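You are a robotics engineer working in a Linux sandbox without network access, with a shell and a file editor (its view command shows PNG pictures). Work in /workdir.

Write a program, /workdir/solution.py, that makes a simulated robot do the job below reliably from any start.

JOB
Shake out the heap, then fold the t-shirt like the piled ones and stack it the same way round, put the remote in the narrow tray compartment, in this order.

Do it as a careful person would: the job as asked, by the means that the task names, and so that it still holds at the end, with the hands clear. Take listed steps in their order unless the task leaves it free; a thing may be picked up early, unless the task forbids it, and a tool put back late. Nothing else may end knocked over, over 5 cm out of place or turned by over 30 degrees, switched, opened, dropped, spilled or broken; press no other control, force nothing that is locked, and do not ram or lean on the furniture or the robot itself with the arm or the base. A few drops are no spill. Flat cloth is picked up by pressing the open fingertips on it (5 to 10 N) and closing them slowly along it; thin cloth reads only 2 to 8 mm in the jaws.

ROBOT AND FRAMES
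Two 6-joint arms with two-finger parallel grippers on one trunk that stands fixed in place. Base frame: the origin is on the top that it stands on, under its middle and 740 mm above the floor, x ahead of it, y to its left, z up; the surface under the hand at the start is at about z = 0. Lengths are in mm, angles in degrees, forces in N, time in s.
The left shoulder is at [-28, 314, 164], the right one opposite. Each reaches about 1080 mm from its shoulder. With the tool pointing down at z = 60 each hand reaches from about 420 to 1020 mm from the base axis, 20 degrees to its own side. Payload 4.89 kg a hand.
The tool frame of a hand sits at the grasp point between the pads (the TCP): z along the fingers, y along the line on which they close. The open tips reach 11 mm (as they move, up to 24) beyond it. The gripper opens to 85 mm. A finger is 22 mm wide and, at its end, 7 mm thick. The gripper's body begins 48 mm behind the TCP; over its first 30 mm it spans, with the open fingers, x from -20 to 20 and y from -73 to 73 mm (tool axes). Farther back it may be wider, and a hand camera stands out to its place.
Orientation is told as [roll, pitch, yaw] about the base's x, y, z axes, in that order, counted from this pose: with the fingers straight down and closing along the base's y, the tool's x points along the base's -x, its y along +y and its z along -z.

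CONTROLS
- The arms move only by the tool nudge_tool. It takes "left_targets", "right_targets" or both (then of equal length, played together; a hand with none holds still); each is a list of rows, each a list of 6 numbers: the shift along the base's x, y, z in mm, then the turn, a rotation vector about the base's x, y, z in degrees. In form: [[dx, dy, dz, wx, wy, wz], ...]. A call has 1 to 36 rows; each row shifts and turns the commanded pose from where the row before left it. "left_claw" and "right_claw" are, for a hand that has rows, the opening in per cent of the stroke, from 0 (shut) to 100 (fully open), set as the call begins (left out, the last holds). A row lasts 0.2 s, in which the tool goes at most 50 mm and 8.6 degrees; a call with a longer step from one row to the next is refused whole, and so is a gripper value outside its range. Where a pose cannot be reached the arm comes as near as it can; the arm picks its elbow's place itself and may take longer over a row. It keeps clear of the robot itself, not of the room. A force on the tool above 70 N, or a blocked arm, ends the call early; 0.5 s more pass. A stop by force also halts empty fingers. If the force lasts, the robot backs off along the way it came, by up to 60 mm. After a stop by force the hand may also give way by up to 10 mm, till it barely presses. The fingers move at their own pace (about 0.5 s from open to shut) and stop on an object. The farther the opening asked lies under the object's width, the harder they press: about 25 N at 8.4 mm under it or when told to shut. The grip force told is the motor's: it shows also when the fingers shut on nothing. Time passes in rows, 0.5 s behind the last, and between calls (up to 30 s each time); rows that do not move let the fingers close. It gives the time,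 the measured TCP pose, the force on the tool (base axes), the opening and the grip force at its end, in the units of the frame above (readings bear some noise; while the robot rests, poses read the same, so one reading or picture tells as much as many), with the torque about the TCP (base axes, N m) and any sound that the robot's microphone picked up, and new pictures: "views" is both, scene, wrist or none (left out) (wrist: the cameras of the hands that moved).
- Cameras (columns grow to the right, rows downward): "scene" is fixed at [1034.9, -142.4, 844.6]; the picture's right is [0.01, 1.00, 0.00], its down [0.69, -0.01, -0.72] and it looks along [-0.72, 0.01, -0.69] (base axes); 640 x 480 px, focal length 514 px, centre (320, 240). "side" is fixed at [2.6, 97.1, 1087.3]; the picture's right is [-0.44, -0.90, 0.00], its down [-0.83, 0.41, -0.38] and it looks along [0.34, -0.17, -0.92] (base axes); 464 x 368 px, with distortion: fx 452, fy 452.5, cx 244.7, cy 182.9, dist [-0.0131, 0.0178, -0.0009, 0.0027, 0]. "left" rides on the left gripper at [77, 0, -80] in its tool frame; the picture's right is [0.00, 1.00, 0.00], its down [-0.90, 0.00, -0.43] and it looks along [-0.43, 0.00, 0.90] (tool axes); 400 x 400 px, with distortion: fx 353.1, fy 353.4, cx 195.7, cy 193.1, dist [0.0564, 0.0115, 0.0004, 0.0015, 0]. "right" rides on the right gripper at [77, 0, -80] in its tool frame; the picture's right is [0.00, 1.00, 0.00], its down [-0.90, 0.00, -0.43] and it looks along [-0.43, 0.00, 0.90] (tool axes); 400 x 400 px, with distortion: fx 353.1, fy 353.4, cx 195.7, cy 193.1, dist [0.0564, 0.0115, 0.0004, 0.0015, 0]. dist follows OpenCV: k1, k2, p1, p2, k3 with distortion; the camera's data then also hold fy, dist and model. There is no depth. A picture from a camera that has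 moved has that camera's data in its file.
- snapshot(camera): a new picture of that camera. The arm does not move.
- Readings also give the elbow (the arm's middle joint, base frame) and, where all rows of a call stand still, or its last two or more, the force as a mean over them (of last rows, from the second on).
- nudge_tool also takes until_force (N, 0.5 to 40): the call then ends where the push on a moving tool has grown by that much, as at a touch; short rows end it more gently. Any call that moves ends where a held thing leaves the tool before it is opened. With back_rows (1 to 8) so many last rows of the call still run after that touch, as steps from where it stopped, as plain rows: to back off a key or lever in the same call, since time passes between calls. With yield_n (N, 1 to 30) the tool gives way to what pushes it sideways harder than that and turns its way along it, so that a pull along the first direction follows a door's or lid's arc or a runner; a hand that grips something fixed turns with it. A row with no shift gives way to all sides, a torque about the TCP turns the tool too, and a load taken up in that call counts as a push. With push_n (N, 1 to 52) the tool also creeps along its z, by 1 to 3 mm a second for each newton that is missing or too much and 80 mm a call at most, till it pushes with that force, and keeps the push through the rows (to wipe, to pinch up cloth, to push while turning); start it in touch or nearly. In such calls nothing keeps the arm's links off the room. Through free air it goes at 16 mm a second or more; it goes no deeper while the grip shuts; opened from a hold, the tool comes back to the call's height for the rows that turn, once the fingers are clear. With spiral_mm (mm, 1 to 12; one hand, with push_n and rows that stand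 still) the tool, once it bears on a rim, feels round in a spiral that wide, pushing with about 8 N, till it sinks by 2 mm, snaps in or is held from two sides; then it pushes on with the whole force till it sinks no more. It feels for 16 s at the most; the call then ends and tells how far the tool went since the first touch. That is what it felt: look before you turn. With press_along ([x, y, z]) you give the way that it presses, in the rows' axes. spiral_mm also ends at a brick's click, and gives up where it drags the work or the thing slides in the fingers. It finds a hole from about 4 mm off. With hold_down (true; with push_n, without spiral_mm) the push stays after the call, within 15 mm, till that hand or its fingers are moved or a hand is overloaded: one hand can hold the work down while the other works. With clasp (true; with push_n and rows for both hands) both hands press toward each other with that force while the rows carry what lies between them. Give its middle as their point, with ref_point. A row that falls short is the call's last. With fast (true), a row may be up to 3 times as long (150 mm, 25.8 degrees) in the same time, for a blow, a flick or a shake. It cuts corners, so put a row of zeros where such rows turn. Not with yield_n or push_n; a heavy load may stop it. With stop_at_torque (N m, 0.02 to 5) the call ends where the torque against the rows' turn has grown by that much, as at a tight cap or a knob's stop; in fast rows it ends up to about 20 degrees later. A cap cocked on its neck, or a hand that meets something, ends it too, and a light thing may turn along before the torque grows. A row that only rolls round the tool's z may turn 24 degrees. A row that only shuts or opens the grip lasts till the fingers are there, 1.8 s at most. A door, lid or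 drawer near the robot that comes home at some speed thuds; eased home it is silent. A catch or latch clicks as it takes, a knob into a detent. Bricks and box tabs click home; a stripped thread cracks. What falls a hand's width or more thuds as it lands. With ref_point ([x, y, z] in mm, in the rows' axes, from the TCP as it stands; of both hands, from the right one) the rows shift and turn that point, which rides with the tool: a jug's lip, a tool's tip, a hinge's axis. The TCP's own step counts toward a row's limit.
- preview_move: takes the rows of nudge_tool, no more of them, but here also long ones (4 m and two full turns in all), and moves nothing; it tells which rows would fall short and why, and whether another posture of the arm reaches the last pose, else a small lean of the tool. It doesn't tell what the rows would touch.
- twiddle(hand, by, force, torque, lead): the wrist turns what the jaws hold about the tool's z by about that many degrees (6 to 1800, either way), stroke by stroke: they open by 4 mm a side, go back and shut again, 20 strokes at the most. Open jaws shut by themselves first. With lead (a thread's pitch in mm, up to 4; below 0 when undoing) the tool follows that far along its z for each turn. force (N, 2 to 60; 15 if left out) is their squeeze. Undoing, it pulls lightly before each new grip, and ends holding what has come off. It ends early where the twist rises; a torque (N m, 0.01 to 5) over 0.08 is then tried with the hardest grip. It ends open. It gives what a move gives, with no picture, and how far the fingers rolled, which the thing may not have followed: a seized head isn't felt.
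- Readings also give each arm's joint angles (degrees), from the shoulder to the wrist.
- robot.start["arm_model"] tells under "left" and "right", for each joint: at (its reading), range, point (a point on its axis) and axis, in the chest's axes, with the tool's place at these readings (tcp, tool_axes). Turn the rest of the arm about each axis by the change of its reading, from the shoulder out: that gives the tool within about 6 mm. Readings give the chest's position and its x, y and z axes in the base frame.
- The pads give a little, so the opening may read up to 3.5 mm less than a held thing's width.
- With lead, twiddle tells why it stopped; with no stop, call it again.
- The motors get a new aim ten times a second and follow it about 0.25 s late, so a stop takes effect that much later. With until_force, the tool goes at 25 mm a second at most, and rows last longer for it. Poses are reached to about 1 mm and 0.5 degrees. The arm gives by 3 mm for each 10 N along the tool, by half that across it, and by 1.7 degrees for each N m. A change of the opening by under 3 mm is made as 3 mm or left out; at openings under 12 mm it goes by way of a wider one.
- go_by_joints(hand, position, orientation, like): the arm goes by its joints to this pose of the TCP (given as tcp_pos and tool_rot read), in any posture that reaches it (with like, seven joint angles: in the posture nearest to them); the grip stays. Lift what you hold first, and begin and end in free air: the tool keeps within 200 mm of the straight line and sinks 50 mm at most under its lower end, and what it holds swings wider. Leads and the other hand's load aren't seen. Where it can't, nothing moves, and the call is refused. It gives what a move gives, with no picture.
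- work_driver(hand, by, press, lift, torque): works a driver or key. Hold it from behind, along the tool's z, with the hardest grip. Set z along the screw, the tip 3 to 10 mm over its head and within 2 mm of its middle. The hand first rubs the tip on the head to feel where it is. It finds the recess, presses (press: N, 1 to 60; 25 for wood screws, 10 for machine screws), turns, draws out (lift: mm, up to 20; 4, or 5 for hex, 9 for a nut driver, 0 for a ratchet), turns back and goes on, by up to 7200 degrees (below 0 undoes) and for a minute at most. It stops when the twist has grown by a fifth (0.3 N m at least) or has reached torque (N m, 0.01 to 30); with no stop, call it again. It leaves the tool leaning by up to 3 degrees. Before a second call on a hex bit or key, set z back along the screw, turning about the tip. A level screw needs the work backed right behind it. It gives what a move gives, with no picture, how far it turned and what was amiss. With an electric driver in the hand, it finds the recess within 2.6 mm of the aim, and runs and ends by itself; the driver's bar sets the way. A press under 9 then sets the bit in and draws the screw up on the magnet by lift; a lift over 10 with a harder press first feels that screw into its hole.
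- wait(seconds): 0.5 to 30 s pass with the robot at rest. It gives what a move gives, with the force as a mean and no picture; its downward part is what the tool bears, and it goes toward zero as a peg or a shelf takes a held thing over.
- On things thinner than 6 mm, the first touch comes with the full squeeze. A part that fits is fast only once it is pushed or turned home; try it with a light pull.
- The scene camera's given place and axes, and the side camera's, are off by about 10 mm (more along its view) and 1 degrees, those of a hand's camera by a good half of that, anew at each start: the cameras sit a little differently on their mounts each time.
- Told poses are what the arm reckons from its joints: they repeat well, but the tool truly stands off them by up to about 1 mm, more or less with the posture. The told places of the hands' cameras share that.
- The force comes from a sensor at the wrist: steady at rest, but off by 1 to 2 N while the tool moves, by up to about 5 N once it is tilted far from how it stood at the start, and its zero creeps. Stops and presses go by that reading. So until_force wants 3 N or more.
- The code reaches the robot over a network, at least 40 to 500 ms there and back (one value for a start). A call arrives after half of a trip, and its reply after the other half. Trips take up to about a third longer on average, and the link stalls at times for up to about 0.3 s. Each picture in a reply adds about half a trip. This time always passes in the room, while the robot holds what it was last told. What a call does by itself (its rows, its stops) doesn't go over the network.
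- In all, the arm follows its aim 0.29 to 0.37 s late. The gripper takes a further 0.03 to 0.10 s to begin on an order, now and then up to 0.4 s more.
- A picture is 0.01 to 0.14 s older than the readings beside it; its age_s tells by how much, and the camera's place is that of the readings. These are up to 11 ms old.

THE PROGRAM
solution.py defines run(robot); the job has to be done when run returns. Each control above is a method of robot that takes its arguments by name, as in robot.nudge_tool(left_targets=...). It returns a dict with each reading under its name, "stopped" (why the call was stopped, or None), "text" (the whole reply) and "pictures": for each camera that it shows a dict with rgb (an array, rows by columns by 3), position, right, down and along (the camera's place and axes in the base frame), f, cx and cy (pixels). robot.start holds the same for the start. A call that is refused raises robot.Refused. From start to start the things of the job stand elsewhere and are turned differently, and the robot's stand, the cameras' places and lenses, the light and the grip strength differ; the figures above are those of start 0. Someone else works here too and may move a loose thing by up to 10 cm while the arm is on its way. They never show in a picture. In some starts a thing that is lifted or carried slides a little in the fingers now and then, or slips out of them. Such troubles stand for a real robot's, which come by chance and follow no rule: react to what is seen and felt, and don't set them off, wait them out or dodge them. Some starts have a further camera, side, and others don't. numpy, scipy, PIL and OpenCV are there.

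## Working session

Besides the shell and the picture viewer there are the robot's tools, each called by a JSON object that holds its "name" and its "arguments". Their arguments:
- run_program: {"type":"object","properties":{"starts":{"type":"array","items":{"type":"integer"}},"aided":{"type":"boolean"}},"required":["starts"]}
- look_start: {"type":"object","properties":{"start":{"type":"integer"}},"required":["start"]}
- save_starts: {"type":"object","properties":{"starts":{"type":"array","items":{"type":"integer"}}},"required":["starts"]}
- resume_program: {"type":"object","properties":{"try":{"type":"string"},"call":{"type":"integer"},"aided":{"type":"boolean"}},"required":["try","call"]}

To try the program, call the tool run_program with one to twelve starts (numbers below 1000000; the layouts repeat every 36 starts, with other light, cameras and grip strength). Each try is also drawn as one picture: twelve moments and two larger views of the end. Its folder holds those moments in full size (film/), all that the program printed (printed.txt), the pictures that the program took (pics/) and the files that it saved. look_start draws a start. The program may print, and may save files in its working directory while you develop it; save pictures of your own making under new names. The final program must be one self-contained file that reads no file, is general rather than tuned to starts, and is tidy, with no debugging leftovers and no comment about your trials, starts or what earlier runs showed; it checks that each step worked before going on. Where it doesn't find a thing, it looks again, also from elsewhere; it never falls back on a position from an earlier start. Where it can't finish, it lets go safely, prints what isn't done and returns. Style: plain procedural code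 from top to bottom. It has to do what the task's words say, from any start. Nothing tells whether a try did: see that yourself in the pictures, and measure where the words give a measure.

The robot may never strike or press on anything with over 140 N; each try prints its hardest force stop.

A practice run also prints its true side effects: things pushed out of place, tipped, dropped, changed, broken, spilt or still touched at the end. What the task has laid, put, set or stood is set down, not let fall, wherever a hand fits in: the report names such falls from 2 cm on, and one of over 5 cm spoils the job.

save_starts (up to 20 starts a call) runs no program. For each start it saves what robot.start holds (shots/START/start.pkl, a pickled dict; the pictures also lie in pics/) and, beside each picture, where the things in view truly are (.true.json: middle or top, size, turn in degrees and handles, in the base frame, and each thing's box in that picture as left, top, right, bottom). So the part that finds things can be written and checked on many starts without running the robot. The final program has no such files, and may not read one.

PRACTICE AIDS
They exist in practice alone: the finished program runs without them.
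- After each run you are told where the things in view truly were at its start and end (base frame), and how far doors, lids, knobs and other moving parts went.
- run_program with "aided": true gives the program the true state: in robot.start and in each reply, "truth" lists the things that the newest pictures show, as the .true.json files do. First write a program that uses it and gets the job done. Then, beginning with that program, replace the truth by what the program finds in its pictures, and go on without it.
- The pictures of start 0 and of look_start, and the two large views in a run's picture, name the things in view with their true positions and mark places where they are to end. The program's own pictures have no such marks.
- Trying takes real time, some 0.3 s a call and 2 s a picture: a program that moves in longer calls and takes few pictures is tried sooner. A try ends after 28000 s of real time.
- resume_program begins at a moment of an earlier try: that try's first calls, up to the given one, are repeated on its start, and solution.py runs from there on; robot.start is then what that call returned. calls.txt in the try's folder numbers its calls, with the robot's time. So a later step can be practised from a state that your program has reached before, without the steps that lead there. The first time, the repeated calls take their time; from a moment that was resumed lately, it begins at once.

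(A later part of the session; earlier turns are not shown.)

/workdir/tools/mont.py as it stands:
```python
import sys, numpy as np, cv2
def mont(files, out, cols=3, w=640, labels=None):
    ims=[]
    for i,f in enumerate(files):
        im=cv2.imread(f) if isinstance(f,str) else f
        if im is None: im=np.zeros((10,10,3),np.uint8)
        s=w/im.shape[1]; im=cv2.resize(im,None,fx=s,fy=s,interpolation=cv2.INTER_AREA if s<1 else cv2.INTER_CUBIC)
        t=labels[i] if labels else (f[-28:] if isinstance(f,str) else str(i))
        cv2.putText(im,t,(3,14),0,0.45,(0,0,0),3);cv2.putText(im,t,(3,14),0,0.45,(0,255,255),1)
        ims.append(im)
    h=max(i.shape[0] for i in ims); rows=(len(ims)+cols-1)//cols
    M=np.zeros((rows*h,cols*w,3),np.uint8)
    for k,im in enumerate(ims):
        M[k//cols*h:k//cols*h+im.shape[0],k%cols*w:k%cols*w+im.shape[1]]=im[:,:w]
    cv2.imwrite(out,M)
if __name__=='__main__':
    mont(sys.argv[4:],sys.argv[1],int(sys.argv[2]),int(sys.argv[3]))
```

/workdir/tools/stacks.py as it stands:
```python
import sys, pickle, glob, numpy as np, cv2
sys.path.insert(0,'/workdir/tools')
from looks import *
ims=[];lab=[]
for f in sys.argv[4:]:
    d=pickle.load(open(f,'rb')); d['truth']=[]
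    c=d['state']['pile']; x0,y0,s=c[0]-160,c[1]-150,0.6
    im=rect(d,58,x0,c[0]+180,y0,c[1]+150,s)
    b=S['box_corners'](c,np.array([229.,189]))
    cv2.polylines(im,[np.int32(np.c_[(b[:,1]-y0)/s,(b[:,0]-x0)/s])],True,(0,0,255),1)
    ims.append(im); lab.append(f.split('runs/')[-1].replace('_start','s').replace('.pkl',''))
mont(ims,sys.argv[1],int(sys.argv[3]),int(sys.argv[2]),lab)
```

{"name": "run_program", "arguments": {"starts": [96,103,73,79,99,104,82,105,72,74,75,77]}}

```text
start 96: the program ran to its end; ended at 578 s after 226 calls; force stops 0; side effects: none; picture: runs/025_start96/film.png
truly, at the start (base frame, mm): teal t-shirt middle [353.0, -186.0, 32.0], its own corners (two of the hem, then the upper outer ends) [[268.0, -201.0, 2.0], [345.0, -182.0, 1.0], [401.0, -284.0, 1.0], [296.0, -112.0, 1.0]], the middle of its top edge [443.0, -213.0, 2.0], 20% lying open; remote middle [433.0, -506.0, 13.0], turned 67.0 degrees; narrow tray compartment top [459.0, 224.0, 4.0], turned 92.0 degrees; folded t-shirt middle [290.0, 221.0, 35.0], turned 93.0 degrees; folded t-shirt middle [280.0, 217.0, 14.0], turned 91.0 degrees; show tray middle [324.0, 219.0, 12.0], turned 92.0 degrees
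truly, at the end (base frame, mm): teal t-shirt middle [312.0, 231.0, 62.0], its own corners (two of the hem, then the upper outer ends) [[254.0, 194.0, 51.0], [246.0, 271.0, 50.0], [240.0, 286.0, 57.0], [274.0, 258.0, 65.0]], the middle of its top edge [183.0, 242.0, 47.0], 29% lying open; remote middle [459.0, 225.0, 17.0], turned 92.0 degrees; narrow tray compartment top [459.0, 224.0, 4.0], turned 92.0 degrees; folded t-shirt middle [290.0, 221.0, 35.0], turned 93.0 degrees; show tray middle [324.0, 219.0, 12.0], turned 92.0 degrees; folded t-shirt middle [280.0, 217.0, 14.0], turned 91.0 degrees
RESULT flaw 0.95 c=206 over [3, -2, 17, 18] print 1473 of 1456 at [15, 5] []
Done.

start 103: the program ran to its end; ended at 550 s after 224 calls; force stops 0; side effects: none; picture: runs/025_start103/film.png
truly, at the start (base frame, mm): teal t-shirt middle [353.0, -186.0, 32.0], its own corners (two of the hem, then the upper outer ends) [[268.0, -201.0, 2.0], [345.0, -182.0, 1.0], [401.0, -284.0, 1.0], [296.0, -112.0, 1.0]], the middle of its top edge [443.0, -213.0, 2.0], 20% lying open; remote middle [442.0, -505.0, 13.0], turned 110.0 degrees; narrow tray compartment top [471.0, 246.0, 4.0], turned 80.0 degrees
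truly, at the end (base frame, mm): teal t-shirt middle [322.0, 282.0, 61.0], its own corners (two of the hem, then the upper outer ends) [[252.0, 250.0, 58.0], [281.0, 330.0, 53.0], [267.0, 353.0, 47.0], [272.0, 317.0, 49.0]], the middle of its top edge [194.0, 313.0, 46.0], 30% lying open; remote middle [469.0, 247.0, 17.0], turned 79.0 degrees; narrow tray compartment top [471.0, 246.0, 4.0], turned 80.0 degrees; folded t-shirt middle [305.0, 280.0, 35.0], turned 80.0 degrees; show tray middle [338.0, 271.0, 12.0], turned 80.0 degrees; folded t-shirt middle [298.0, 285.0, 14.0], turned 79.0 degrees
RESULT flaw 0.74 c=204 over [10, 3, 15, 4] print 1436 of 1461 at [5, 2] []
Done.

start 73: the program ran to its end; ended at 475 s after 201 calls; force stops 0; side effects: none; picture: runs/025_start73/film.png
truly, at the start (base frame, mm): teal t-shirt middle [353.0, -186.0, 32.0], its own corners (two of the hem, then the upper outer ends) [[268.0, -201.0, 2.0], [345.0, -182.0, 1.0], [401.0, -284.0, 1.0], [296.0, -112.0, 1.0]], the middle of its top edge [443.0, -213.0, 2.0], 20% lying open; remote middle [473.0, -537.0, 13.0], turned 67.0 degrees; narrow tray compartment top [462.0, 220.0, 4.0], turned 93.0 degrees
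truly, at the end (base frame, mm): teal t-shirt middle [320.0, 219.0, 61.0], its own corners (two of the hem, then the upper outer ends) [[248.0, 173.0, 50.0], [244.0, 273.0, 50.0], [253.0, 206.0, 55.0], [275.0, 192.0, 60.0]], the middle of its top edge [196.0, 198.0, 47.0], 30% lying open; remote middle [464.0, 220.0, 17.0], turned 93.0 degrees; narrow tray compartment top [462.0, 220.0, 4.0], turned 93.0 degrees; folded t-shirt middle [293.0, 213.0, 35.0], turned 94.0 degrees; show tray middle [328.0, 212.0, 12.0], turned 93.0 degrees; folded t-shirt middle [283.0, 208.0, 14.0], turned 92.0 degrees
RESULT flaw 0.99 c=181 over [6, 1, 20, 16] print 1312 of 1236 at [25, -5] []
Done.

start 79: the program ran to its end; ended at 1076 s after 459 calls; force stops 0; side effects: none; picture: runs/025_start79/film.png
truly, at the start (base frame, mm): teal t-shirt middle [353.0, -186.0, 32.0], its own corners (two of the hem, then the upper outer ends) [[268.0, -201.0, 2.0], [345.0, -182.0, 1.0], [401.0, -284.0, 1.0], [296.0, -112.0, 1.0]], the middle of its top edge [443.0, -213.0, 2.0], 20% lying open; remote middle [439.0, -484.0, 13.0], turned 94.0 degrees; narrow tray compartment top [461.0, 243.0, 4.0], turned 99.0 degrees
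truly, at the end (base frame, mm): teal t-shirt middle [386.0, -208.0, 1.0], its own corners (two of the hem, then the upper outer ends) [[180.0, -40.0, 2.0], [479.0, 32.0, 10.0], [576.0, -264.0, -94.0], [183.0, -340.0, 8.0]], the middle of its top edge [435.0, -273.0, 6.0], 76% lying open; remote middle [439.0, -484.0, 13.0], turned 94.0 degrees; narrow tray compartment top [461.0, 243.0, 4.0], turned 99.0 degrees; folded t-shirt middle [294.0, 220.0, 35.0], turned 99.0 degrees; show tray middle [328.0, 222.0, 12.0], turned 99.0 degrees; folded t-shirt middle [284.0, 210.0, 14.0], turned 98.0 degrees
Setback in folding and stacking the shirt: the second side did not fold where it should
Setback in folding and stacking the shirt: the second side did not fold where it should
RESULT flaw 1.21 c=373 over [12, -2, 12, 19] print 1469 of 1381 at [11, 0] []
Setback in folding and stacking the shirt: the shirt would not lie flat
Not done: folding and stacking the shirt, putting the remote in the tray

start 99: the program ran to its end; ended at 835 s after 324 calls; force stops 0; side effects: none; picture: runs/025_start99/film.png
truly, at the start (base frame, mm): teal t-shirt middle [355.0, -209.0, 32.0], its own corners (two of the hem, then the upper outer ends) [[345.0, -252.0, 1.0], [326.0, -203.0, 2.0], [343.0, -96.0, 1.0], [409.0, -247.0, 1.0]], the middle of its top edge [357.0, -174.0, 43.0], 19% lying open; remote middle [445.0, -524.0, 13.0], turned 130.0 degrees; narrow tray compartment top [482.0, 196.0, 4.0], turned 84.0 degrees; shop rag middle [717.0, -972.0, 221.0], its own corners [[606.0, -858.0, 221.0], [601.0, -1076.0, 221.0], [821.0, -1082.0, 221.0], [826.0, -864.0, 221.0]], 100% lying open; folded t-shirt middle [314.0, 216.0, 35.0], turned 85.0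 degrees; folded t-shirt middle [307.0, 219.0, 14.0], turned 83.0 degrees; show tray middle [348.0, 210.0, 12.0], turned 84.0 degrees
truly, at the end (base frame, mm): teal t-shirt middle [331.0, 213.0, 62.0], its own corners (two of the hem, then the upper outer ends) [[264.0, 166.0, 47.0], [271.0, 279.0, 50.0], [279.0, 292.0, 60.0], [249.0, 176.0, 68.0]], the middle of its top edge [210.0, 230.0, 47.0], 29% lying open; remote middle [482.0, 194.0, 17.0], turned 84.0 degrees; narrow tray compartment top [482.0, 196.0, 4.0], turned 84.0 degrees; folded t-shirt middle [314.0, 216.0, 35.0], turned 85.0 degrees; show tray middle [348.0, 210.0, 12.0], turned 84.0 degrees; folded t-shirt middle [307.0, 219.0, 14.0], turned 83.0 degrees
RESULT flaw 1.27 c=146 over [11, 2, 3, 13] print 1463 of 1446 at [14, -6] []
RESULT flaw 0.41 c=304 over [6, 7, 8, 1] print 1441 of 1449 at [15, -12] []
Done.

start 104: the program ran to its end; ended at 513 s after 214 calls; force stops 0; side effects: none; picture: runs/025_start104/film.png
truly, at the start (base frame, mm): teal t-shirt middle [349.0, -181.0, 32.0], its own corners (two of the hem, then the upper outer ends) [[359.0, -138.0, 1.0], [378.0, -187.0, 2.0], [361.0, -294.0, 1.0], [295.0, -143.0, 1.0]], the middle of its top edge [347.0, -216.0, 43.0], 19% lying open; remote middle [490.0, -524.0, 13.0], turned 72.0 degrees; narrow tray compartment top [450.0, 199.0, 4.0], turned 78.0 degrees; shop rag middle [717.0, -972.0, 221.0], its own corners [[606.0, -858.0, 221.0], [601.0, -1076.0, 221.0], [821.0, -1082.0, 221.0], [826.0, -864.0, 221.0]], 100% lying open; show tray middle [318.0, 227.0, 12.0], turned 78.0 degrees; folded t-shirt middle [285.0, 236.0, 35.0], turned 79.0 degrees; folded t-shirt middle [278.0, 241.0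, 14.0], turned 78.0 degrees
truly, at the end (base frame, mm): teal t-shirt middle [302.0, 238.0, 62.0], its own corners (two of the hem, then the upper outer ends) [[225.0, 222.0, 49.0], [248.0, 302.0, 56.0], [259.0, 329.0, 50.0], [255.0, 260.0, 64.0]], the middle of its top edge [179.0, 263.0, 47.0], 29% lying open; remote middle [452.0, 198.0, 17.0], turned 78.0 degrees; narrow tray compartment top [451.0, 199.0, 4.0], turned 78.0 degrees; folded t-shirt middle [285.0, 236.0, 35.0], turned 79.0 degrees; show tray middle [318.0, 226.0, 12.0], turned 78.0 degrees; folded t-shirt middle [278.0, 241.0, 14.0], turned 78.0 degrees
RESULT flaw 0.67 c=178 over [8, 2, 8, 9] print 1423 of 1447 at [15, -7] []
Setback in putting the remote in the tray: a move fell short: stopped in row 16 (right hand): the held thing left the tool; the commanded pose is now the measured one
Done.

start 82: the program ran to its end; ended at 421 s after 163 calls; force stops 0; side effects: none; picture: runs/025_start82/film.png
truly, at the start (base frame, mm): teal t-shirt middle [355.0, -209.0, 32.0], its own corners (two of the hem, then the upper outer ends) [[345.0, -252.0, 1.0], [326.0, -203.0, 2.0], [343.0, -96.0, 1.0], [409.0, -247.0, 1.0]], the middle of its top edge [357.0, -174.0, 43.0], 19% lying open; remote middle [417.0, -517.0, 13.0], turned 88.0 degrees; narrow tray compartment top [479.0, 236.0, 4.0], turned 96.0 degrees
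truly, at the end (base frame, mm): teal t-shirt middle [342.0, 226.0, 63.0], its own corners (two of the hem, then the upper outer ends) [[299.0, 178.0, 47.0], [274.0, 249.0, 47.0], [276.0, 269.0, 53.0], [297.0, 169.0, 52.0]], the middle of its top edge [216.0, 215.0, 52.0], 27% lying open; remote middle [479.0, 236.0, 17.0], turned 95.0 degrees; narrow tray compartment top [479.0, 236.0, 4.0], turned 96.0 degrees; folded t-shirt middle [311.0, 220.0, 35.0], turned 97.0 degrees; show tray middle [345.0, 221.0, 12.0], turned 96.0 degrees; folded t-shirt middle [301.0, 212.0, 14.0], turned 96.0 degrees
RESULT flaw 1.02 c=143 over [0, -4, 20, 3] print 1441 of 1545 at [28, 8] []
Done.

start 105: the program ran to its end; ended at 491 s after 207 calls; force stops 0; side effects: none; picture: runs/025_start105/film.png
truly, at the start (base frame, mm): teal t-shirt middle [355.0, -209.0, 32.0], its own corners (two of the hem, then the upper outer ends) [[345.0, -252.0, 1.0], [326.0, -203.0, 2.0], [343.0, -96.0, 1.0], [409.0, -247.0, 1.0]], the middle of its top edge [357.0, -174.0, 43.0], 19% lying open; remote middle [487.0, -488.0, 13.0], turned 63.0 degrees; narrow tray compartment top [462.0, 234.0, 4.0], turned 89.0 degrees
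truly, at the end (base frame, mm): teal t-shirt middle [306.0, 239.0, 62.0], its own corners (two of the hem, then the upper outer ends) [[237.0, 155.0, 52.0], [263.0, 286.0, 60.0], [220.0, 283.0, 63.0], [251.0, 182.0, 58.0]], the middle of its top edge [177.0, 234.0, 46.0], 29% lying open; remote middle [464.0, 233.0, 17.0], turned 89.0 degrees; narrow tray compartment top [462.0, 234.0, 4.0], turned 89.0 degrees; folded t-shirt middle [293.0, 240.0, 35.0], turned 90.0 degrees; show tray middle [327.0, 237.0, 12.0], turned 89.0 degrees; folded t-shirt middle [285.0, 239.0, 14.0], turned 88.0 degrees
RESULT flaw 0.71 c=187 over [14, 4, 4, 10] print 1462 of 1468 at [12, 1] []
Done.

start 72: the program ran to its end; ended at 341 s after 152 calls; force stops 0; side effects: none; picture: runs/025_start72/film.png
truly, at the start (base frame, mm): teal t-shirt middle [351.0, -204.0, 32.0], its own corners (two of the hem, then the upper outer ends) [[436.0, -189.0, 2.0], [359.0, -209.0, 1.0], [303.0, -106.0, 1.0], [408.0, -278.0, 1.0]], the middle of its top edge [261.0, -177.0, 2.0], 20% lying open; remote middle [447.0, -530.0, 13.0], turned 69.0 degrees; narrow tray compartment top [474.0, 258.0, 4.0], turned 87.0 degrees; folded t-shirt middle [305.0, 270.0, 35.0], turned 88.0 degrees; show tray middle [339.0, 265.0, 12.0], turned 87.0 degrees; folded t-shirt middle [298.0, 271.0, 14.0], turned 86.0 degrees
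truly, at the end (base frame, mm): teal t-shirt middle [324.0, 278.0, 62.0], its own corners (two of the hem, then the upper outer ends) [[238.0, 248.0, 47.0], [255.0, 332.0, 50.0], [270.0, 316.0, 52.0], [286.0, 312.0, 56.0]], the middle of its top edge [205.0, 292.0, 47.0], 27% lying open; remote middle [474.0, 255.0, 17.0], turned 86.0 degrees; narrow tray compartment top [474.0, 258.0, 4.0], turned 87.0 degrees; folded t-shirt middle [305.0, 270.0, 35.0], turned 88.0 degrees; show tray middle [339.0, 265.0, 12.0], turned 87.0 degrees; folded t-shirt middle [298.0, 271.0, 14.0], turned 86.0 degrees
RESULT flaw 0.80 c=132 over [-2, -2, 11, 16] print 1442 of 1410 at [19, 0] []
Done.

start 74: the program ran to its end; ended at 406 s after 161 calls; force stops 0; side effects: none; picture: runs/025_start74/film.png
truly, at the start (base frame, mm): teal t-shirt middle [353.0, -186.0, 32.0], its own corners (two of the hem, then the upper outer ends) [[268.0, -201.0, 2.0], [345.0, -182.0, 1.0], [401.0, -284.0, 1.0], [296.0, -112.0, 1.0]], the middle of its top edge [443.0, -213.0, 2.0], 20% lying open; remote middle [469.0, -542.0, 13.0], turned 83.0 degrees; narrow tray compartment top [451.0, 226.0, 4.0], turned 76.0 degrees; shop rag middle [717.0, -972.0, 221.0], its own corners [[606.0, -858.0, 221.0], [601.0, -1076.0, 221.0], [821.0, -1082.0, 221.0], [826.0, -864.0, 221.0]], 100% lying open
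truly, at the end (base frame, mm): teal t-shirt middle [309.0, 265.0, 62.0], its own corners (two of the hem, then the upper outer ends) [[244.0, 214.0, 50.0], [256.0, 315.0, 53.0], [244.0, 273.0, 47.0], [301.0, 291.0, 55.0]], the middle of its top edge [181.0, 285.0, 47.0], 29% lying open; remote middle [452.0, 225.0, 17.0], turned 76.0 degrees; narrow tray compartment top [451.0, 226.0, 4.0], turned 76.0 degrees; folded t-shirt middle [287.0, 269.0, 35.0], turned 77.0 degrees; show tray middle [320.0, 258.0, 12.0], turned 76.0 degrees; folded t-shirt middle [280.0, 273.0, 14.0], turned 75.0 degrees
RESULT flaw 0.99 c=130 over [7, 7, 10, 15] print 1466 of 1491 at [22, -7] []
Done.

start 75: the program ran to its end; ended at 827 s after 324 calls; force stops 0; side effects: none; picture: runs/025_start75/film.png
truly, at the start (base frame, mm): teal t-shirt middle [349.0, -181.0, 32.0], its own corners (two of the hem, then the upper outer ends) [[359.0, -138.0, 1.0], [378.0, -187.0, 2.0], [361.0, -294.0, 1.0], [295.0, -143.0, 1.0]], the middle of its top edge [347.0, -216.0, 43.0], 19% lying open; remote middle [411.0, -495.0, 13.0], turned 102.0 degrees; narrow tray compartment top [487.0, 232.0, 4.0], turned 86.0 degrees; shop rag middle [717.0, -972.0, 221.0], its own corners [[606.0, -858.0, 221.0], [601.0, -1076.0, 221.0], [821.0, -1082.0, 221.0], [826.0, -864.0, 221.0]], 100% lying open; folded t-shirt middle [318.0, 247.0, 35.0], turned 86.0 degrees; show tray middle [352.0, 242.0, 12.0], turned 86.0 degrees
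truly, at the end (base frame, mm): teal t-shirt middle [333.0, 249.0, 62.0], its own corners (two of the hem, then the upper outer ends) [[250.0, 172.0, 54.0], [276.0, 306.0, 53.0], [273.0, 241.0, 75.0], [281.0, 262.0, 50.0]], the middle of its top edge [213.0, 257.0, 47.0], 29% lying open; remote middle [488.0, 232.0, 17.0], turned 86.0 degrees; narrow tray compartment top [487.0, 232.0, 4.0], turned 86.0 degrees; folded t-shirt middle [319.0, 247.0, 35.0], turned 86.0 degrees; show tray middle [352.0, 242.0, 12.0], turned 86.0 degrees; folded t-shirt middle [311.0, 249.0, 14.0], turned 85.0 degrees
RESULT flaw 0.82 c=292 over [6, 11, 10, 16] print 1514 of 1443 at [13, -1] []
Setback in putting the remote in the tray: a move fell short: stopped in row 6 (right hand): the held thing left the tool; the commanded pose is now the measured one
Done.

start 77: the program ran to its end; ended at 380 s after 169 calls; force stops 0; side effects: none; picture: runs/025_start77/film.png
truly, at the start (base frame, mm): teal t-shirt middle [353.0, -186.0, 32.0], its own corners (two of the hem, then the upper outer ends) [[268.0, -201.0, 2.0], [345.0, -182.0, 1.0], [401.0, -284.0, 1.0], [296.0, -112.0, 1.0]], the middle of its top edge [443.0, -213.0, 2.0], 20% lying open; remote middle [462.0, -492.0, 13.0], turned 126.0 degrees; narrow tray compartment top [483.0, 208.0, 4.0], turned 88.0 degrees; folded t-shirt middle [314.0, 215.0, 35.0], turned 89.0 degrees; folded t-shirt middle [306.0, 215.0, 14.0], turned 87.0 degrees; show tray middle [348.0, 212.0, 12.0], turned 88.0 degrees
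truly, at the end (base frame, mm): teal t-shirt middle [333.0, 214.0, 61.0], its own corners (two of the hem, then the upper outer ends) [[271.0, 146.0, 48.0], [277.0, 285.0, 49.0], [291.0, 226.0, 46.0], [267.0, 141.0, 47.0]], the middle of its top edge [210.0, 215.0, 47.0], 31% lying open; remote middle [484.0, 208.0, 17.0], turned 88.0 degrees; narrow tray compartment top [483.0, 208.0, 4.0], turned 88.0 degrees; folded t-shirt middle [314.0, 215.0, 35.0], turned 89.0 degrees; show tray middle [348.0, 212.0, 12.0], turned 88.0 degrees; folded t-shirt middle [306.0, 215.0, 14.0], turned 87.0 degrees
RESULT flaw 0.76 c=149 over [8, 11, 13, 15] print 1420 of 1359 at [18, -5] []
Done.
```

```bash
cd /workdir; for s in 96 103 73 79 99 104 82 105 72 74 75 77; do echo "== $s: $(grep -oE "HOLD (\('[a-z ]+'|None)|Setback.*|FOLD SIDE 1|RESULT flaw [0-9.]+" runs/025_start$s/log.txt | sed "s/HOLD ('//; s/'//; s/Setback in folding and stacking the shirt/SB/" | tr '\n' '|')"; done; grep -h '!!' runs/025_start*/log.txt | cut -c1-220 | sort | uniq -c | sort -rn | head -30; python3 tools/stacks.py /tmp/st.png 310 6 $(for s in 96 103 73 79 99 104 82 105 72 74 75 77; do ls runs/025_start$s/stack*.pkl; done)
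```

```text
== 96: HOLD None|ends|corners|hem and sleeve|hem|hem and sleeve|hem|sleeve and hem|hem|FOLD SIDE 1|RESULT flaw 0.95|
== 103: HOLD None|ends|corners|hem and sleeve|hem|hem and sleeve|hem|sleeve and hem|hem|FOLD SIDE 1|RESULT flaw 0.74|
== 73: HOLD None|ends|corners|sleeve and hem|sleeve and hem|sleeve and hem|hem|FOLD SIDE 1|RESULT flaw 0.99|
== 79: HOLD None|ends|sleeve and hem|hem|FOLD SIDE 1|SB: the second side did not fold where it should|ends|corners|sleeve and hem|hem|FOLD SIDE 1|SB: the second side did not fold where it should|ends|corners|sleeve and hem|corners|sleeve and hem|corners|corners|hem and sleeve|hem|FOLD SIDE 1|RESULT flaw 1.21|HOLD None|ends|corners|sleeves|hem and sleeve|SB: the shirt would not lie flat|
== 99: HOLD None|ends|corners|sleeve and hem|hem|FOLD SIDE 1|RESULT flaw 1.27|HOLD None|ends|corners|corners|hem|hem and sleeve|hem|FOLD SIDE 1|RESULT flaw 0.41|
== 104: HOLD None|ends|corners|hem and sleeve|hem|hem and sleeve|hem|FOLD SIDE 1|RESULT flaw 0.67|Setback in putting the remote in the tray: a move fell short: stopped in row 16 (right hand): the held thing left the tool; the commanded pose is now the measured one|
== 82: HOLD None|HOLD None|ends|corners|hem|FOLD SIDE 1|RESULT flaw 1.02|
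== 105: HOLD None|ends|corners|corners|sleeve and hem|hem|sleeve and hem|hem|FOLD SIDE 1|RESULT flaw 0.71|
== 72: HOLD None|ends|hem and sleeve|hem|FOLD SIDE 1|RESULT flaw 0.80|
== 74: HOLD None|ends|sleeve and hem|hem|FOLD SIDE 1|RESULT flaw 0.99|
== 75: HOLD None|ends|corners|hem and sleeve|hem|hem and sleeve|hem|corners|hem and sleeve|sleeves|sleeves|ends|sleeve and hem|sleeve and hem|hem|FOLD SIDE 1|RESULT flaw 0.82|Setback in putting the remote in the tray: a move fell short: stopped in row 6 (right hand): the held thing left the tool; the commanded pose is now the measured one|
== 77: HOLD None|ends|sleeve and hem|sleeve and hem|hem|FOLD SIDE 1|RESULT flaw 0.76|
      1    !! c=39 stopped in row 5 (right hand): the force on the tool changed by as much as was asked; the commanded pose now lies on the row's line, as far along as the tool got [] [([449, 470, 304], [0, 0, 1]), ([404, -285, 
      1    !! c=39 stopped in row 4 (right hand): the force on the tool changed by as much as was asked; the commanded pose now lies on the row's line, as far along as the tool got [] [([451, 469, 304], [0, 0, 0]), ([356, -290, 
      1    !! c=39 stopped in row 4 (right hand): the force on the tool changed by as much as was asked; the commanded pose now lies on the row's line, as far along as the tool got [] [([450, 470, 305], [0, 0, 0]), ([401, -287, 
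      1    !! c=39 stopped in row 4 (right hand): the force on the tool changed by as much as was asked; the commanded pose now lies on the row's line, as far along as the tool got [] [([450, 470, 304], [1, 0, 0]), ([405, -284, 
      1    !! c=39 stopped in row 4 (right hand): the force on the tool changed by as much as was asked; the commanded pose now lies on the row's line, as far along as the tool got [] [([450, 470, 304], [0, 0, 1]), ([405, -285, 
      1    !! c=39 stopped in row 4 (right hand): the force on the tool changed by as much as was asked; the commanded pose now lies on the row's line, as far along as the tool got [] [([450, 470, 304], [0, 0, 0]), ([444, -257, 
      1    !! c=39 stopped in row 4 (right hand): the force on the tool changed by as much as was asked; the commanded pose now lies on the row's line, as far along as the tool got [] [([450, 470, 304], [0, 0, 0]), ([443, -256, 
      1    !! c=39 stopped in row 4 (right hand): the force on the tool changed by as much as was asked; the commanded pose now lies on the row's line, as far along as the tool got [] [([450, 470, 304], [0, 0, 0]), ([442, -259, 
      1    !! c=39 stopped in row 4 (right hand): the force on the tool changed by as much as was asked; the commanded pose now lies on the row's line, as far along as the tool got [] [([450, 470, 304], [0, 0, 0]), ([406, -284, 
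      1    !! c=39 stopped in row 4 (right hand): the force on the tool changed by as much as was asked; the commanded pose now lies on the row's line, as far along as the tool got [] [([450, 470, 304], [0, 0, 0]), ([403, -282, 
      1    !! c=39 stopped in row 4 (right hand): the force on the tool changed by as much as was asked; the commanded pose now lies on the row's line, as far along as the tool got [] [([450, 470, 304], [0, -1, 0]), ([416, -286,
      1    !! c=39 stopped in row 4 (right hand): the force on the tool changed by as much as was asked; the commanded pose now lies on the row's line, as far along as the tool got [] [([450, 469, 304], [0, 0, 0]), ([352, -290, 
      1    !! c=302 stopped in row 6 (right hand): the held thing left the tool; the commanded pose is now the measured one [] [([449, 470, 304], [-1, 0, 0]), ([426, -361, 48], [-2, 0, 3])] ['run', 'put_remote_away', 'move_remot
      1    !! c=188 stopped in row 16 (right hand): the held thing left the tool; the commanded pose is now the measured one [] [([450, 470, 304], [0, 0, 0]), ([421, -93, 48], [0, 2, 3])] ['run', 'put_remote_away', 'move_remote'
```

View /tmp/st.png

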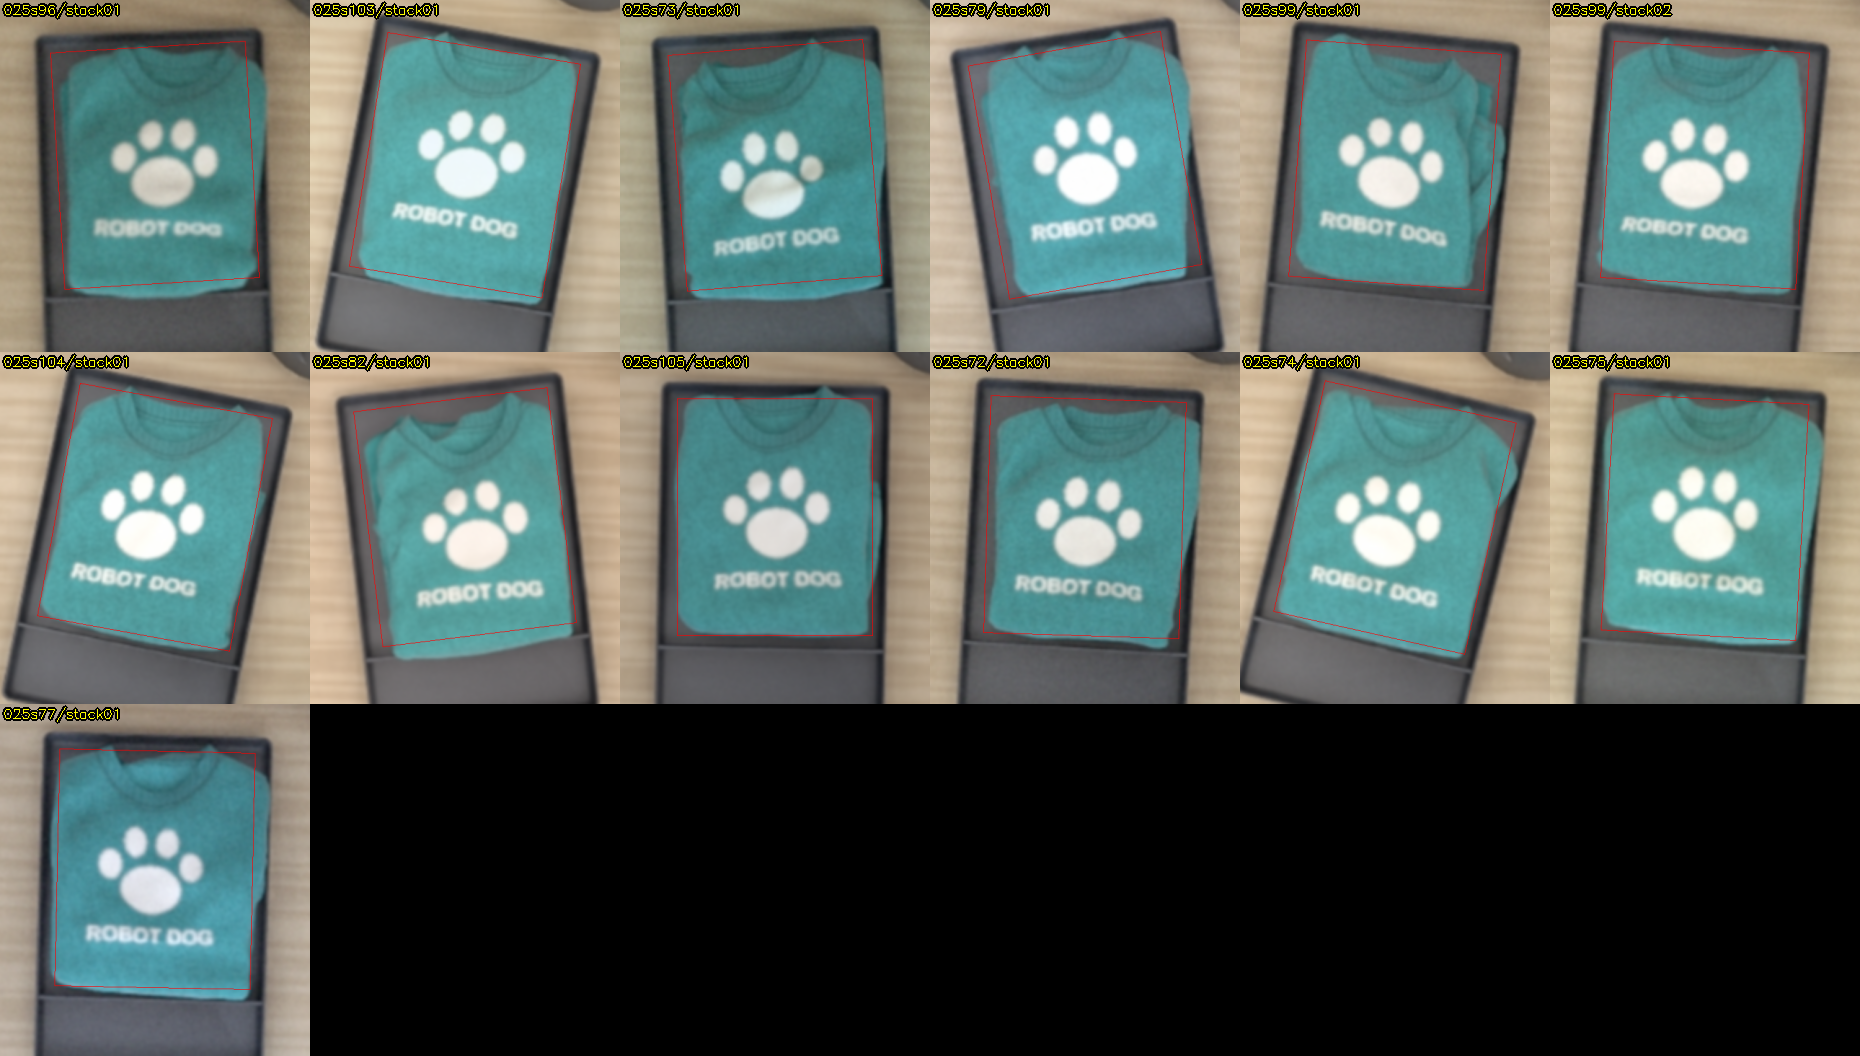

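```bash
cd /workdir; cat tools/stacks.py; cat tools/folds.py; grep -h "RESULT" runs/020_start*/log.txt | cut -c1-200; grep -vE "^\s+(release|slack|taut|pinch|!!)" runs/025_start79/log.txt | grep -E "SEAMS|CREASES|FOLD|Setback|BUNDLE|HOLD|RESULT" | cut -c1-170
```

```text
import sys, pickle, glob, numpy as np, cv2
sys.path.insert(0,'/workdir/tools')
from looks import *
ims=[];lab=[]
for f in sys.argv[4:]:
    d=pickle.load(open(f,'rb')); d['truth']=[]
    c=d['state']['pile']; x0,y0,s=c[0]-160,c[1]-150,0.6
    im=rect(d,58,x0,c[0]+180,y0,c[1]+150,s)
    b=S['box_corners'](c,np.array([229.,189]))
    cv2.polylines(im,[np.int32(np.c_[(b[:,1]-y0)/s,(b[:,0]-x0)/s])],True,(0,0,255),1)
    ims.append(im); lab.append(f.split('runs/')[-1].replace('_start','s').replace('.pkl',''))
mont(ims,sys.argv[1],int(sys.argv[3]),int(sys.argv[2]),lab)
# folds.py out w runs... : the four looks before each stacking, then the stack
import sys,re,pickle,numpy as np,cv2; sys.path.insert(0,'/workdir/tools')
from looks import S,rect
from mont import mont
out,w=sys.argv[1],int(sys.argv[2]); ims=[];lab=[]
for a in sys.argv[3:]:
    r,*which=a.split(':')
    txt=open(r+'/log.txt').read(); seq=re.findall(r'LOOK (\d+)|RESULT flaw ([0-9.inf]+)',txt); last=[];n=0
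    for l,f in seq:
        if l: last.append(int(l)); continue
        n+=1
        if which and str(n) not in which[0]: continue
        for k in last[-4:]:
            ims.append(rect(pickle.load(open(r+'/look%02d.pkl'%k,'rb')),8,110,610,-430,70)); lab.append(r[5:].replace('_start','s')+' L%d'%k)
        d=pickle.load(open(r+'/stack%02d.pkl'%n,'rb')); S['state'].update(d['state']); p=S['state']['pile']
        g=np.stack(np.meshgrid(np.arange(250,-250,-1.),np.arange(-250,250,1.),indexing='ij'),-1)
        im=np.nan_to_num(S['colours_at'](d['picture'],S['placed'](g,p),58)); im=(255*(np.clip(im,0,255)/255)**0.75).astype(np.uint8)[...,::-1].copy()
        cv2.rectangle(im,(250-94,250-114),(250+94,250+114),(0,0,255),1); ims.append(im); lab.append('flaw '+f)
mont(ims,out,5,w,lab)
RESULT flaw 0.85 c=240 over [3, -2, 14, 12] print 1422 of 1455 at [11, -6] [('corners', [[115, -80], [111, 87], [-96, 95], [-100, -83]], 'neck', [-108, 10], 90.0)]
RESULT flaw 0.77 c=213 over [11, 0, 15, 6] print 1467 of 1383 at [14, -9] [('corners', [[124, 81], [-106, 93], [-106, -86], [116, -81]], 'neck', [-112, 5], 84.0)]
RESULT flaw 0.75 c=135 over [5, 13, 12, 6] print 1464 of 1396 at [28, -12] [('corners', [[108, -84], [116, 87], [-101, 85], [-88, -98]], 'neck', [-100, -11], 82.0)]
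RESULT flaw 1.35 c=151 over [11, 2, 13, 27] print 1416 of 1566 at [11, 4] [('corners', [[112, 87], [-83, 110], [-108, -73], [113, -84]], 'neck', [-110, 5], 85.0)]
RESULT flaw 1.01 c=165 over [12, 14, 12, 20] print 1550 of 1471 at [17, -12] [('corners', [[109, 90], [-105, 87], [-92, -105], [117, -80]], 'neck', [-112, -22], 79.0)]
RESULT flaw 0.78 c=146 over [-1, 0, 16, 15] print 1449 of 1397 at [19, -9] [('corners', [[118, 83], [-96, 97], [-100, -77], [110, -87]], 'neck', [-100, 6], 85.0)]
RESULT flaw 0.71 c=181 over [14, 5, 10, 14] print 1447 of 1349 at [1, 3] [('corners', [[110, -82], [112, 86], [-109, 100], [-117, -84]], 'neck', [-126, -6], 81.0)]
RESULT flaw 0.90 c=185 over [12, 18, 8, 6] print 1435 of 1520 at [25, -5] [('corners', [[107, -93], [109, 93], [-102, 87], [-83, -103]], 'neck', [-107, -1], 84.0)]
RESULT flaw 0.87 c=131 over [9, 16, 6, 17] print 1422 of 1421 at [20, -8] [('corners', [[113, 90], [-105, 80], [-88, -104], [98, -95]], 'neck', [-103, -7], 86.0)]
RESULT flaw 0.82 c=148 over [13, 13, 11, 7] print 1430 of 1465 at [11, -3] [('corners', [[110, 83], [-92, 93], [-116, -86], [108, -84]], 'neck', [-84, 3], 85.0)]
      hem (array([ 352., -112., -124.]), 0.58) HOLD None
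      hem (array([ 236., -224.,  -12.]), 0.77) HOLD ('ends', [337, 39], [343, -405])
      hem (array([ 528., -184., -180.]), 1.0) HOLD ('sleeve and hem', [222, 42], [516, -30])
      hem (array([ 300., -348.,   70.]), 0.89) HOLD ('hem', [193, -306], [425, -383])
      SEAMS [ 168.9 -183.9    5.9] misfit 10.9 hem [[21, 141], [-8, -123]] sleeves [199, 215] neck []
   FOLD SIDE 1
      CREASES [ 171.6 -177.2    5.1] [[94, 104]] end -23 neck []
   FOLD SIDE -1
      CREASES [ 168.2 -200.8    5.8] [[110, 114], [70, 75]] end -20 neck []
Setback in folding and stacking the shirt: the second side did not fold where it should
      hem (array([416., -64., -88.]), 0.83) HOLD ('ends', [526, -64], [166, -245])
      hem (array([ 388.,  -44., -144.]), 0.85) HOLD ('corners', [298, 49], [454, -208])
      hem (array([ 504., -184.,  168.]), 1.0) HOLD ('sleeve and hem', [298, 32], [525, -40])
      hem (array([ 320., -308.,   78.]), 0.87) HOLD ('hem', [204, -276], [458, -317])
      SEAMS [ 162.7 -172.7    1.7] misfit 11.4 hem [[17, 135], [8, -136]] sleeves [239, 188] neck []
   FOLD SIDE 1
      CREASES [ 158.4 -159.2    1.5] [[88, 98]] end 0 neck []
   FOLD SIDE -1
      CREASES [ 155.8 -184.     3. ] [[101, 112], [60, 71]] end 2 neck []
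Setback in folding and stacking the shirt: the second side did not fold where it should
      hem (array([408., -60., -88.]), 0.82) HOLD ('ends', [526, -64], [170, -227])
      hem (array([ 392.,  -44., -144.]), 0.9) HOLD ('corners', [244, 51], [457, -194])
      hem (array([ 332., -312.,   84.]), 0.92) HOLD ('sleeve and hem', [501, -79], [475, -322])
      hem (array([ 352., -296.,   78.]), 0.73) HOLD ('corners', [526, -54], [505, -313])
      hem (array([ 492., -132.,  176.]), 0.99) HOLD ('sleeve and hem', [254, 13], [488, -3])
      hem (array([ 300., -276.,   98.]), 0.74) HOLD ('corners', [470, -34], [196, -269])
      hem (array([ 384., -144., -160.]), 0.84) HOLD ('corners', [217, 37], [413, -298])
      hem (array([ 452., -152., -172.]), 1.0) HOLD ('hem and sleeve', [425, -12], [175, 38])
      hem (array([344.,  -8., -82.]), 1.0) HOLD ('hem', [490, 5], [198, -41])
      SEAMS [ 165.4 -185.2   -0.2] misfit 4.9 hem [[5, 147], [0, -142]] sleeves [218, 192] neck []
   FOLD SIDE 1
      CREASES [ 164.6 -150.6   -2.8] [[71, 81]] end -13 neck []
   FOLD SIDE -1
      CREASES [ 158.  -176.2   -0.7] [[77, 85], [72, 81]] end -1 neck []
      BUNDLE [ 160.2 -198.8    3.2] size [228, 168] [[85, 88], [75, 78]] neck []
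RESULT flaw 1.21 c=373 over [12, -2, 12, 19] print 1469 of 1381 at [11, 0] []
      hem (array([ 420., -108., -176.]), 0.8) HOLD None
      hem (array([ 356., -104., -180.]), 0.76) HOLD ('ends', [283, 56], [296, -401])
      hem (array([ 420., -268.,  156.]), 0.82) HOLD ('corners', [461, -117], [230, 39])
      hem (array([ 364., -328.,   92.]), 0.95) HOLD ('sleeves', [193, -11], [525, -28])
      hem (array([ 516., -164., -168.]), 1.0) HOLD ('hem and sleeve', [477, -23], [185, -11])
Setback in folding and stacking the shirt: the shirt would not lie flat
```

```bash
cd /workdir; python3 tools/looks.py /tmp/l.png 200 10 runs/025_start79 runs/025_start75
```

```text
(no output)
```

View /tmp/l.png

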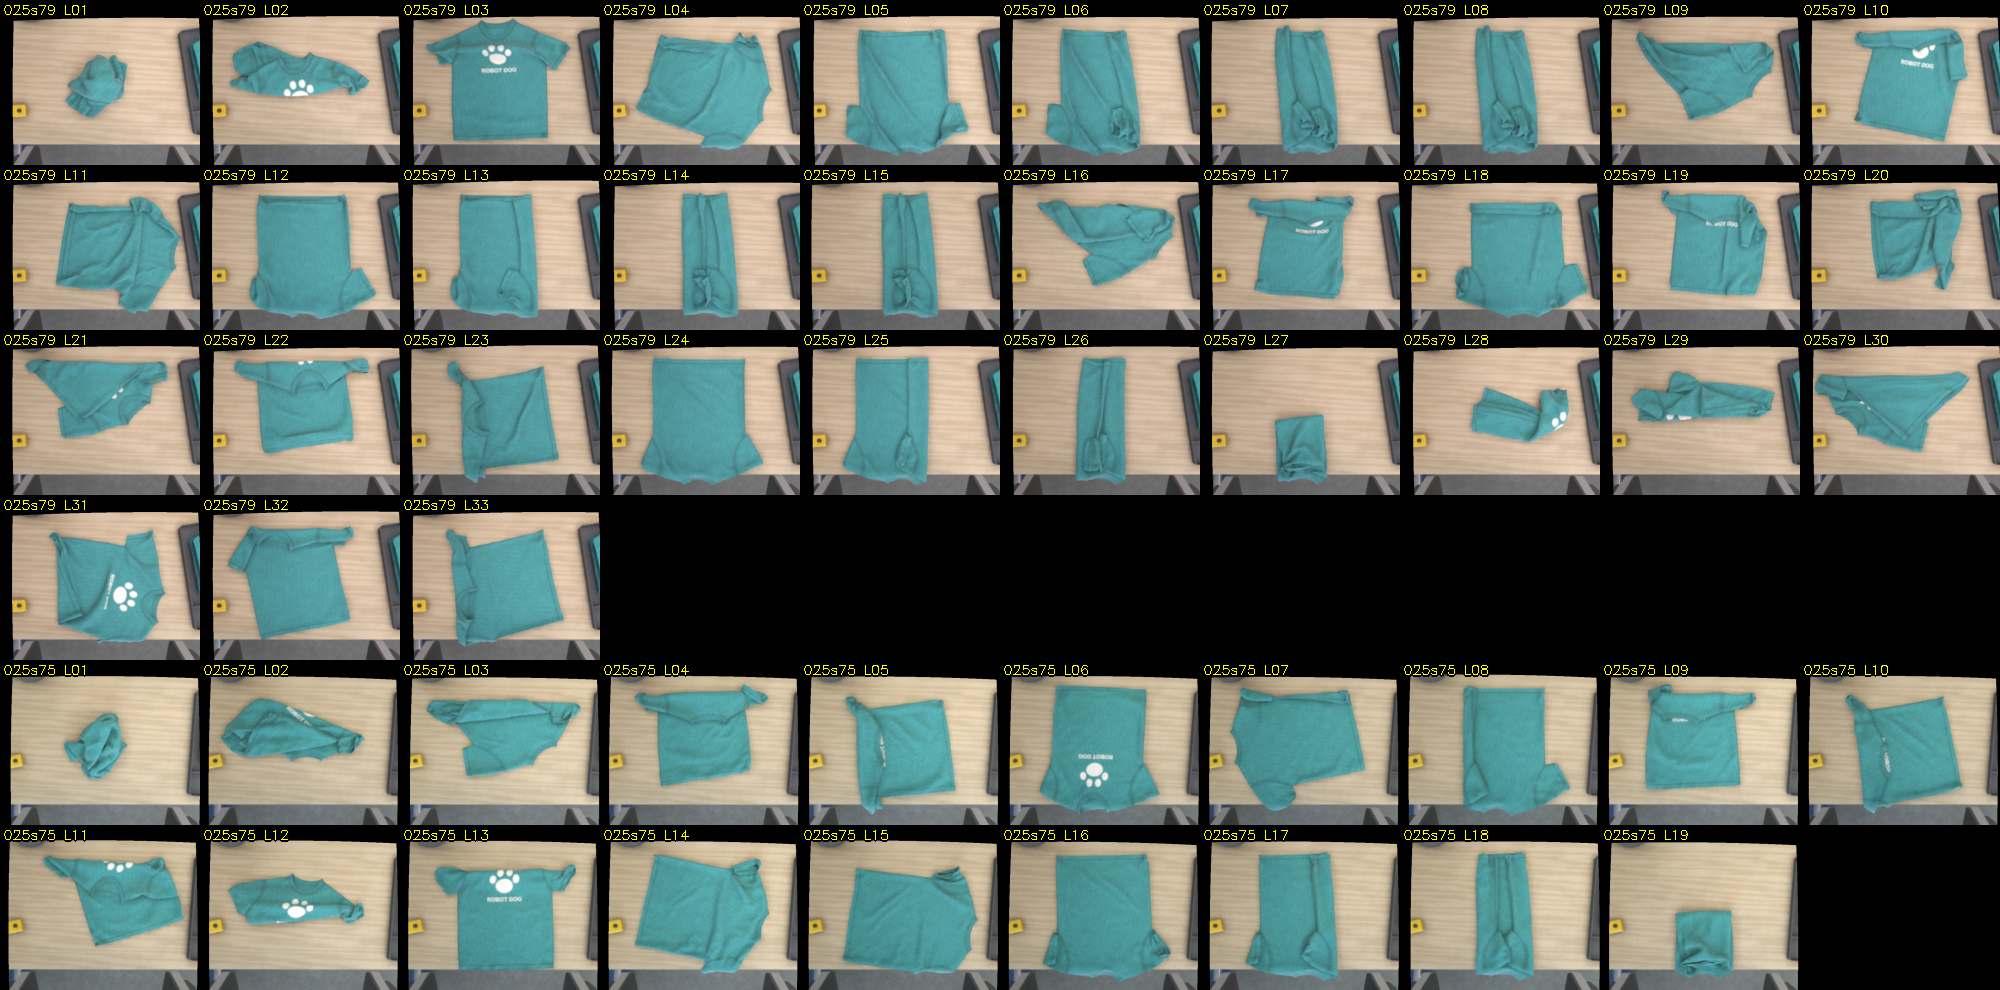

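```bash
cd /workdir; cat tools/looks.py tools/hist.py tools/zoom.py tools/mont.py
```

```text
# looks.py out w run_dirs... : one row of rectified looks per run
import sys, pickle, glob, numpy as np, cv2
sys.path.insert(0,'/workdir/tools')
from mont import mont
src=''.join(open(f).read() for f in sorted(glob.glob('/workdir/p/[1-8]0_*.py')))
S={}; exec(src,S)
def rect(d,z=4,x0=60,x1=620,y0=-520,y1=160,s=1.0):
    S['state'].update(d['state'])
    g=np.stack(np.meshgrid(np.arange(x0,x1,s),np.arange(y0,y1,s),indexing='ij'),-1)
    im=np.nan_to_num(S['colours_at'](d['picture'],g,z))
    im=(255*(np.clip(im,0,255)/255)**0.75).astype(np.uint8)[...,::-1].copy()
    P=lambda p:(int((p[1]-y0)/s),int((p[0]-x0)/s))
    for t in d['truth'][:1]:
        if 'own_corners' in t:
            for i,c in enumerate(t['own_corners']): cv2.circle(im,P(c),7,[(0,0,255),(0,160,255),(255,0,255),(255,0,0)][i],-1)
            cv2.circle(im,P(t['neck']),7,(0,255,255),-1)
    return im
if __name__=='__main__':
    out,w,cols=sys.argv[1],int(sys.argv[2]),int(sys.argv[3])
    ims=[];lab=[]
    for r in sys.argv[4:]:
        fs=sorted(glob.glob(r+'/look*.pkl')) if not r.endswith('.pkl') else [r]
        for f in fs:
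            ims.append(rect(pickle.load(open(f,'rb'))));lab.append(f.split('runs/')[-1].replace('_start','s').replace('/look',' L').replace('.pkl',''))
        if not r.endswith('.pkl'):
            while len(ims)%cols: ims.append(np.zeros_like(ims[0]));lab.append('')
    mont(ims,out,cols,w,lab)
# transitions: for every look, state summary by truth, and the hold that followed
import sys,glob,pickle,re,numpy as np; sys.path.insert(0,'/workdir/tools')
from looks import S
def shirt_of(d):
    S['state'].update(d['state']); S['take_picture']=lambda *a:d['picture']
    return S['look_at_shirt']()
def looks(r):
    f=r+'/log.txt'
    try: txt=open(f).read()
    except: txt=open(r+'/printed.txt').read()
    parts=re.split(r'  LOOK (\d+) ',txt)[1:]
    for k,body in zip(parts[::2],parts[1::2]):
        m=re.search(r"HOLD (None|\('([a-z ]+)', (\[.*?\]), (\[.*?\]))",body)
        yield int(k),(m and (m.group(2) or 'tip')),(m and m.group(2) and (np.array(eval(m.group(3)),float),np.array(eval(m.group(4)),float))),body
if __name__=='__main__':
  for r in sys.argv[1:]:
    for k,kind,sp,body in looks(r):
        if not kind: continue
        d=pickle.load(open(r+'/look%02d.pkl'%k,'rb')); sh=shirt_of(d); t=d['truth'][0]
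        S['state']['last hold']=None
        fr,lk=S['find_hem'](sh); c=np.array(t['own_corners'])[:,:2]
        m=sh['cells'].mean(0); a=c[1]-c[0]; b=m-c[0]; face='up' if a[0]*b[1]-a[1]*b[0]<0 else 'dn'
        flip=sp and S['ends_face_down'](sh,*sp)[1]
        if lk>0.87: print(r[5:],k,kind,'flip' if flip else '', 'lk %.2f ang %d'%(lk,fr[2]),'len %d'%S['local'](sh['cells'],fr)[:,0].max(),'hemw %d'%np.linalg.norm(a),'hem err %d'%np.linalg.norm(c[:2].mean(0)-fr[:2]),'print',int(sh['print']),face)
import sys, pickle, glob, numpy as np, cv2
sys.path.insert(0,'/workdir/tools')
from looks import *
out,w,cols,z,x0,x1,y0,y1=sys.argv[1],*map(int,sys.argv[2:9])
ims=[];lab=[]
for f in sys.argv[9:]:
    d=pickle.load(open(f,'rb')); im=rect(d,z,x0,x1,y0,y1,0.7)
    for x in range(-100,700,50): cv2.line(im,(0,int((x-x0)/.7)),(12,int((x-x0)/.7)),(0,0,255),2)
    for y in range(-700,500,50): cv2.line(im,(int((y-y0)/.7),im.shape[0]-(24 if y==0 else 12)),(int((y-y0)/.7),im.shape[0]),(0,0,255),2)
    ims.append(im); lab.append(f.split('runs/')[-1].replace('_start','s').replace('/look',' L').replace('.pkl','')+' top %s'%(d['truth'][0]['top_z'] if d['truth'] else '?'))
mont(ims,out,cols,w,lab)
import sys, numpy as np, cv2
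def mont(files, out, cols=3, w=640, labels=None):
    ims=[]
    for i,f in enumerate(files):
        im=cv2.imread(f) if isinstance(f,str) else f
        if im is None: im=np.zeros((10,10,3),np.uint8)
        s=w/im.shape[1]; im=cv2.resize(im,None,fx=s,fy=s,interpolation=cv2.INTER_AREA if s<1 else cv2.INTER_CUBIC)
        t=labels[i] if labels else (f[-28:] if isinstance(f,str) else str(i))
        cv2.putText(im,t,(3,14),0,0.45,(0,0,0),3);cv2.putText(im,t,(3,14),0,0.45,(0,255,255),1)
        ims.append(im)
    h=max(i.shape[0] for i in ims); rows=(len(ims)+cols-1)//cols
    M=np.zeros((rows*h,cols*w,3),np.uint8)
    for k,im in enumerate(ims):
        M[k//cols*h:k//cols*h+im.shape[0],k%cols*w:k%cols*w+im.shape[1]]=im[:,:w]
    cv2.imwrite(out,M)
if __name__=='__main__':
    mont(sys.argv[4:],sys.argv[1],int(sys.argv[2]),int(sys.argv[3]))
```

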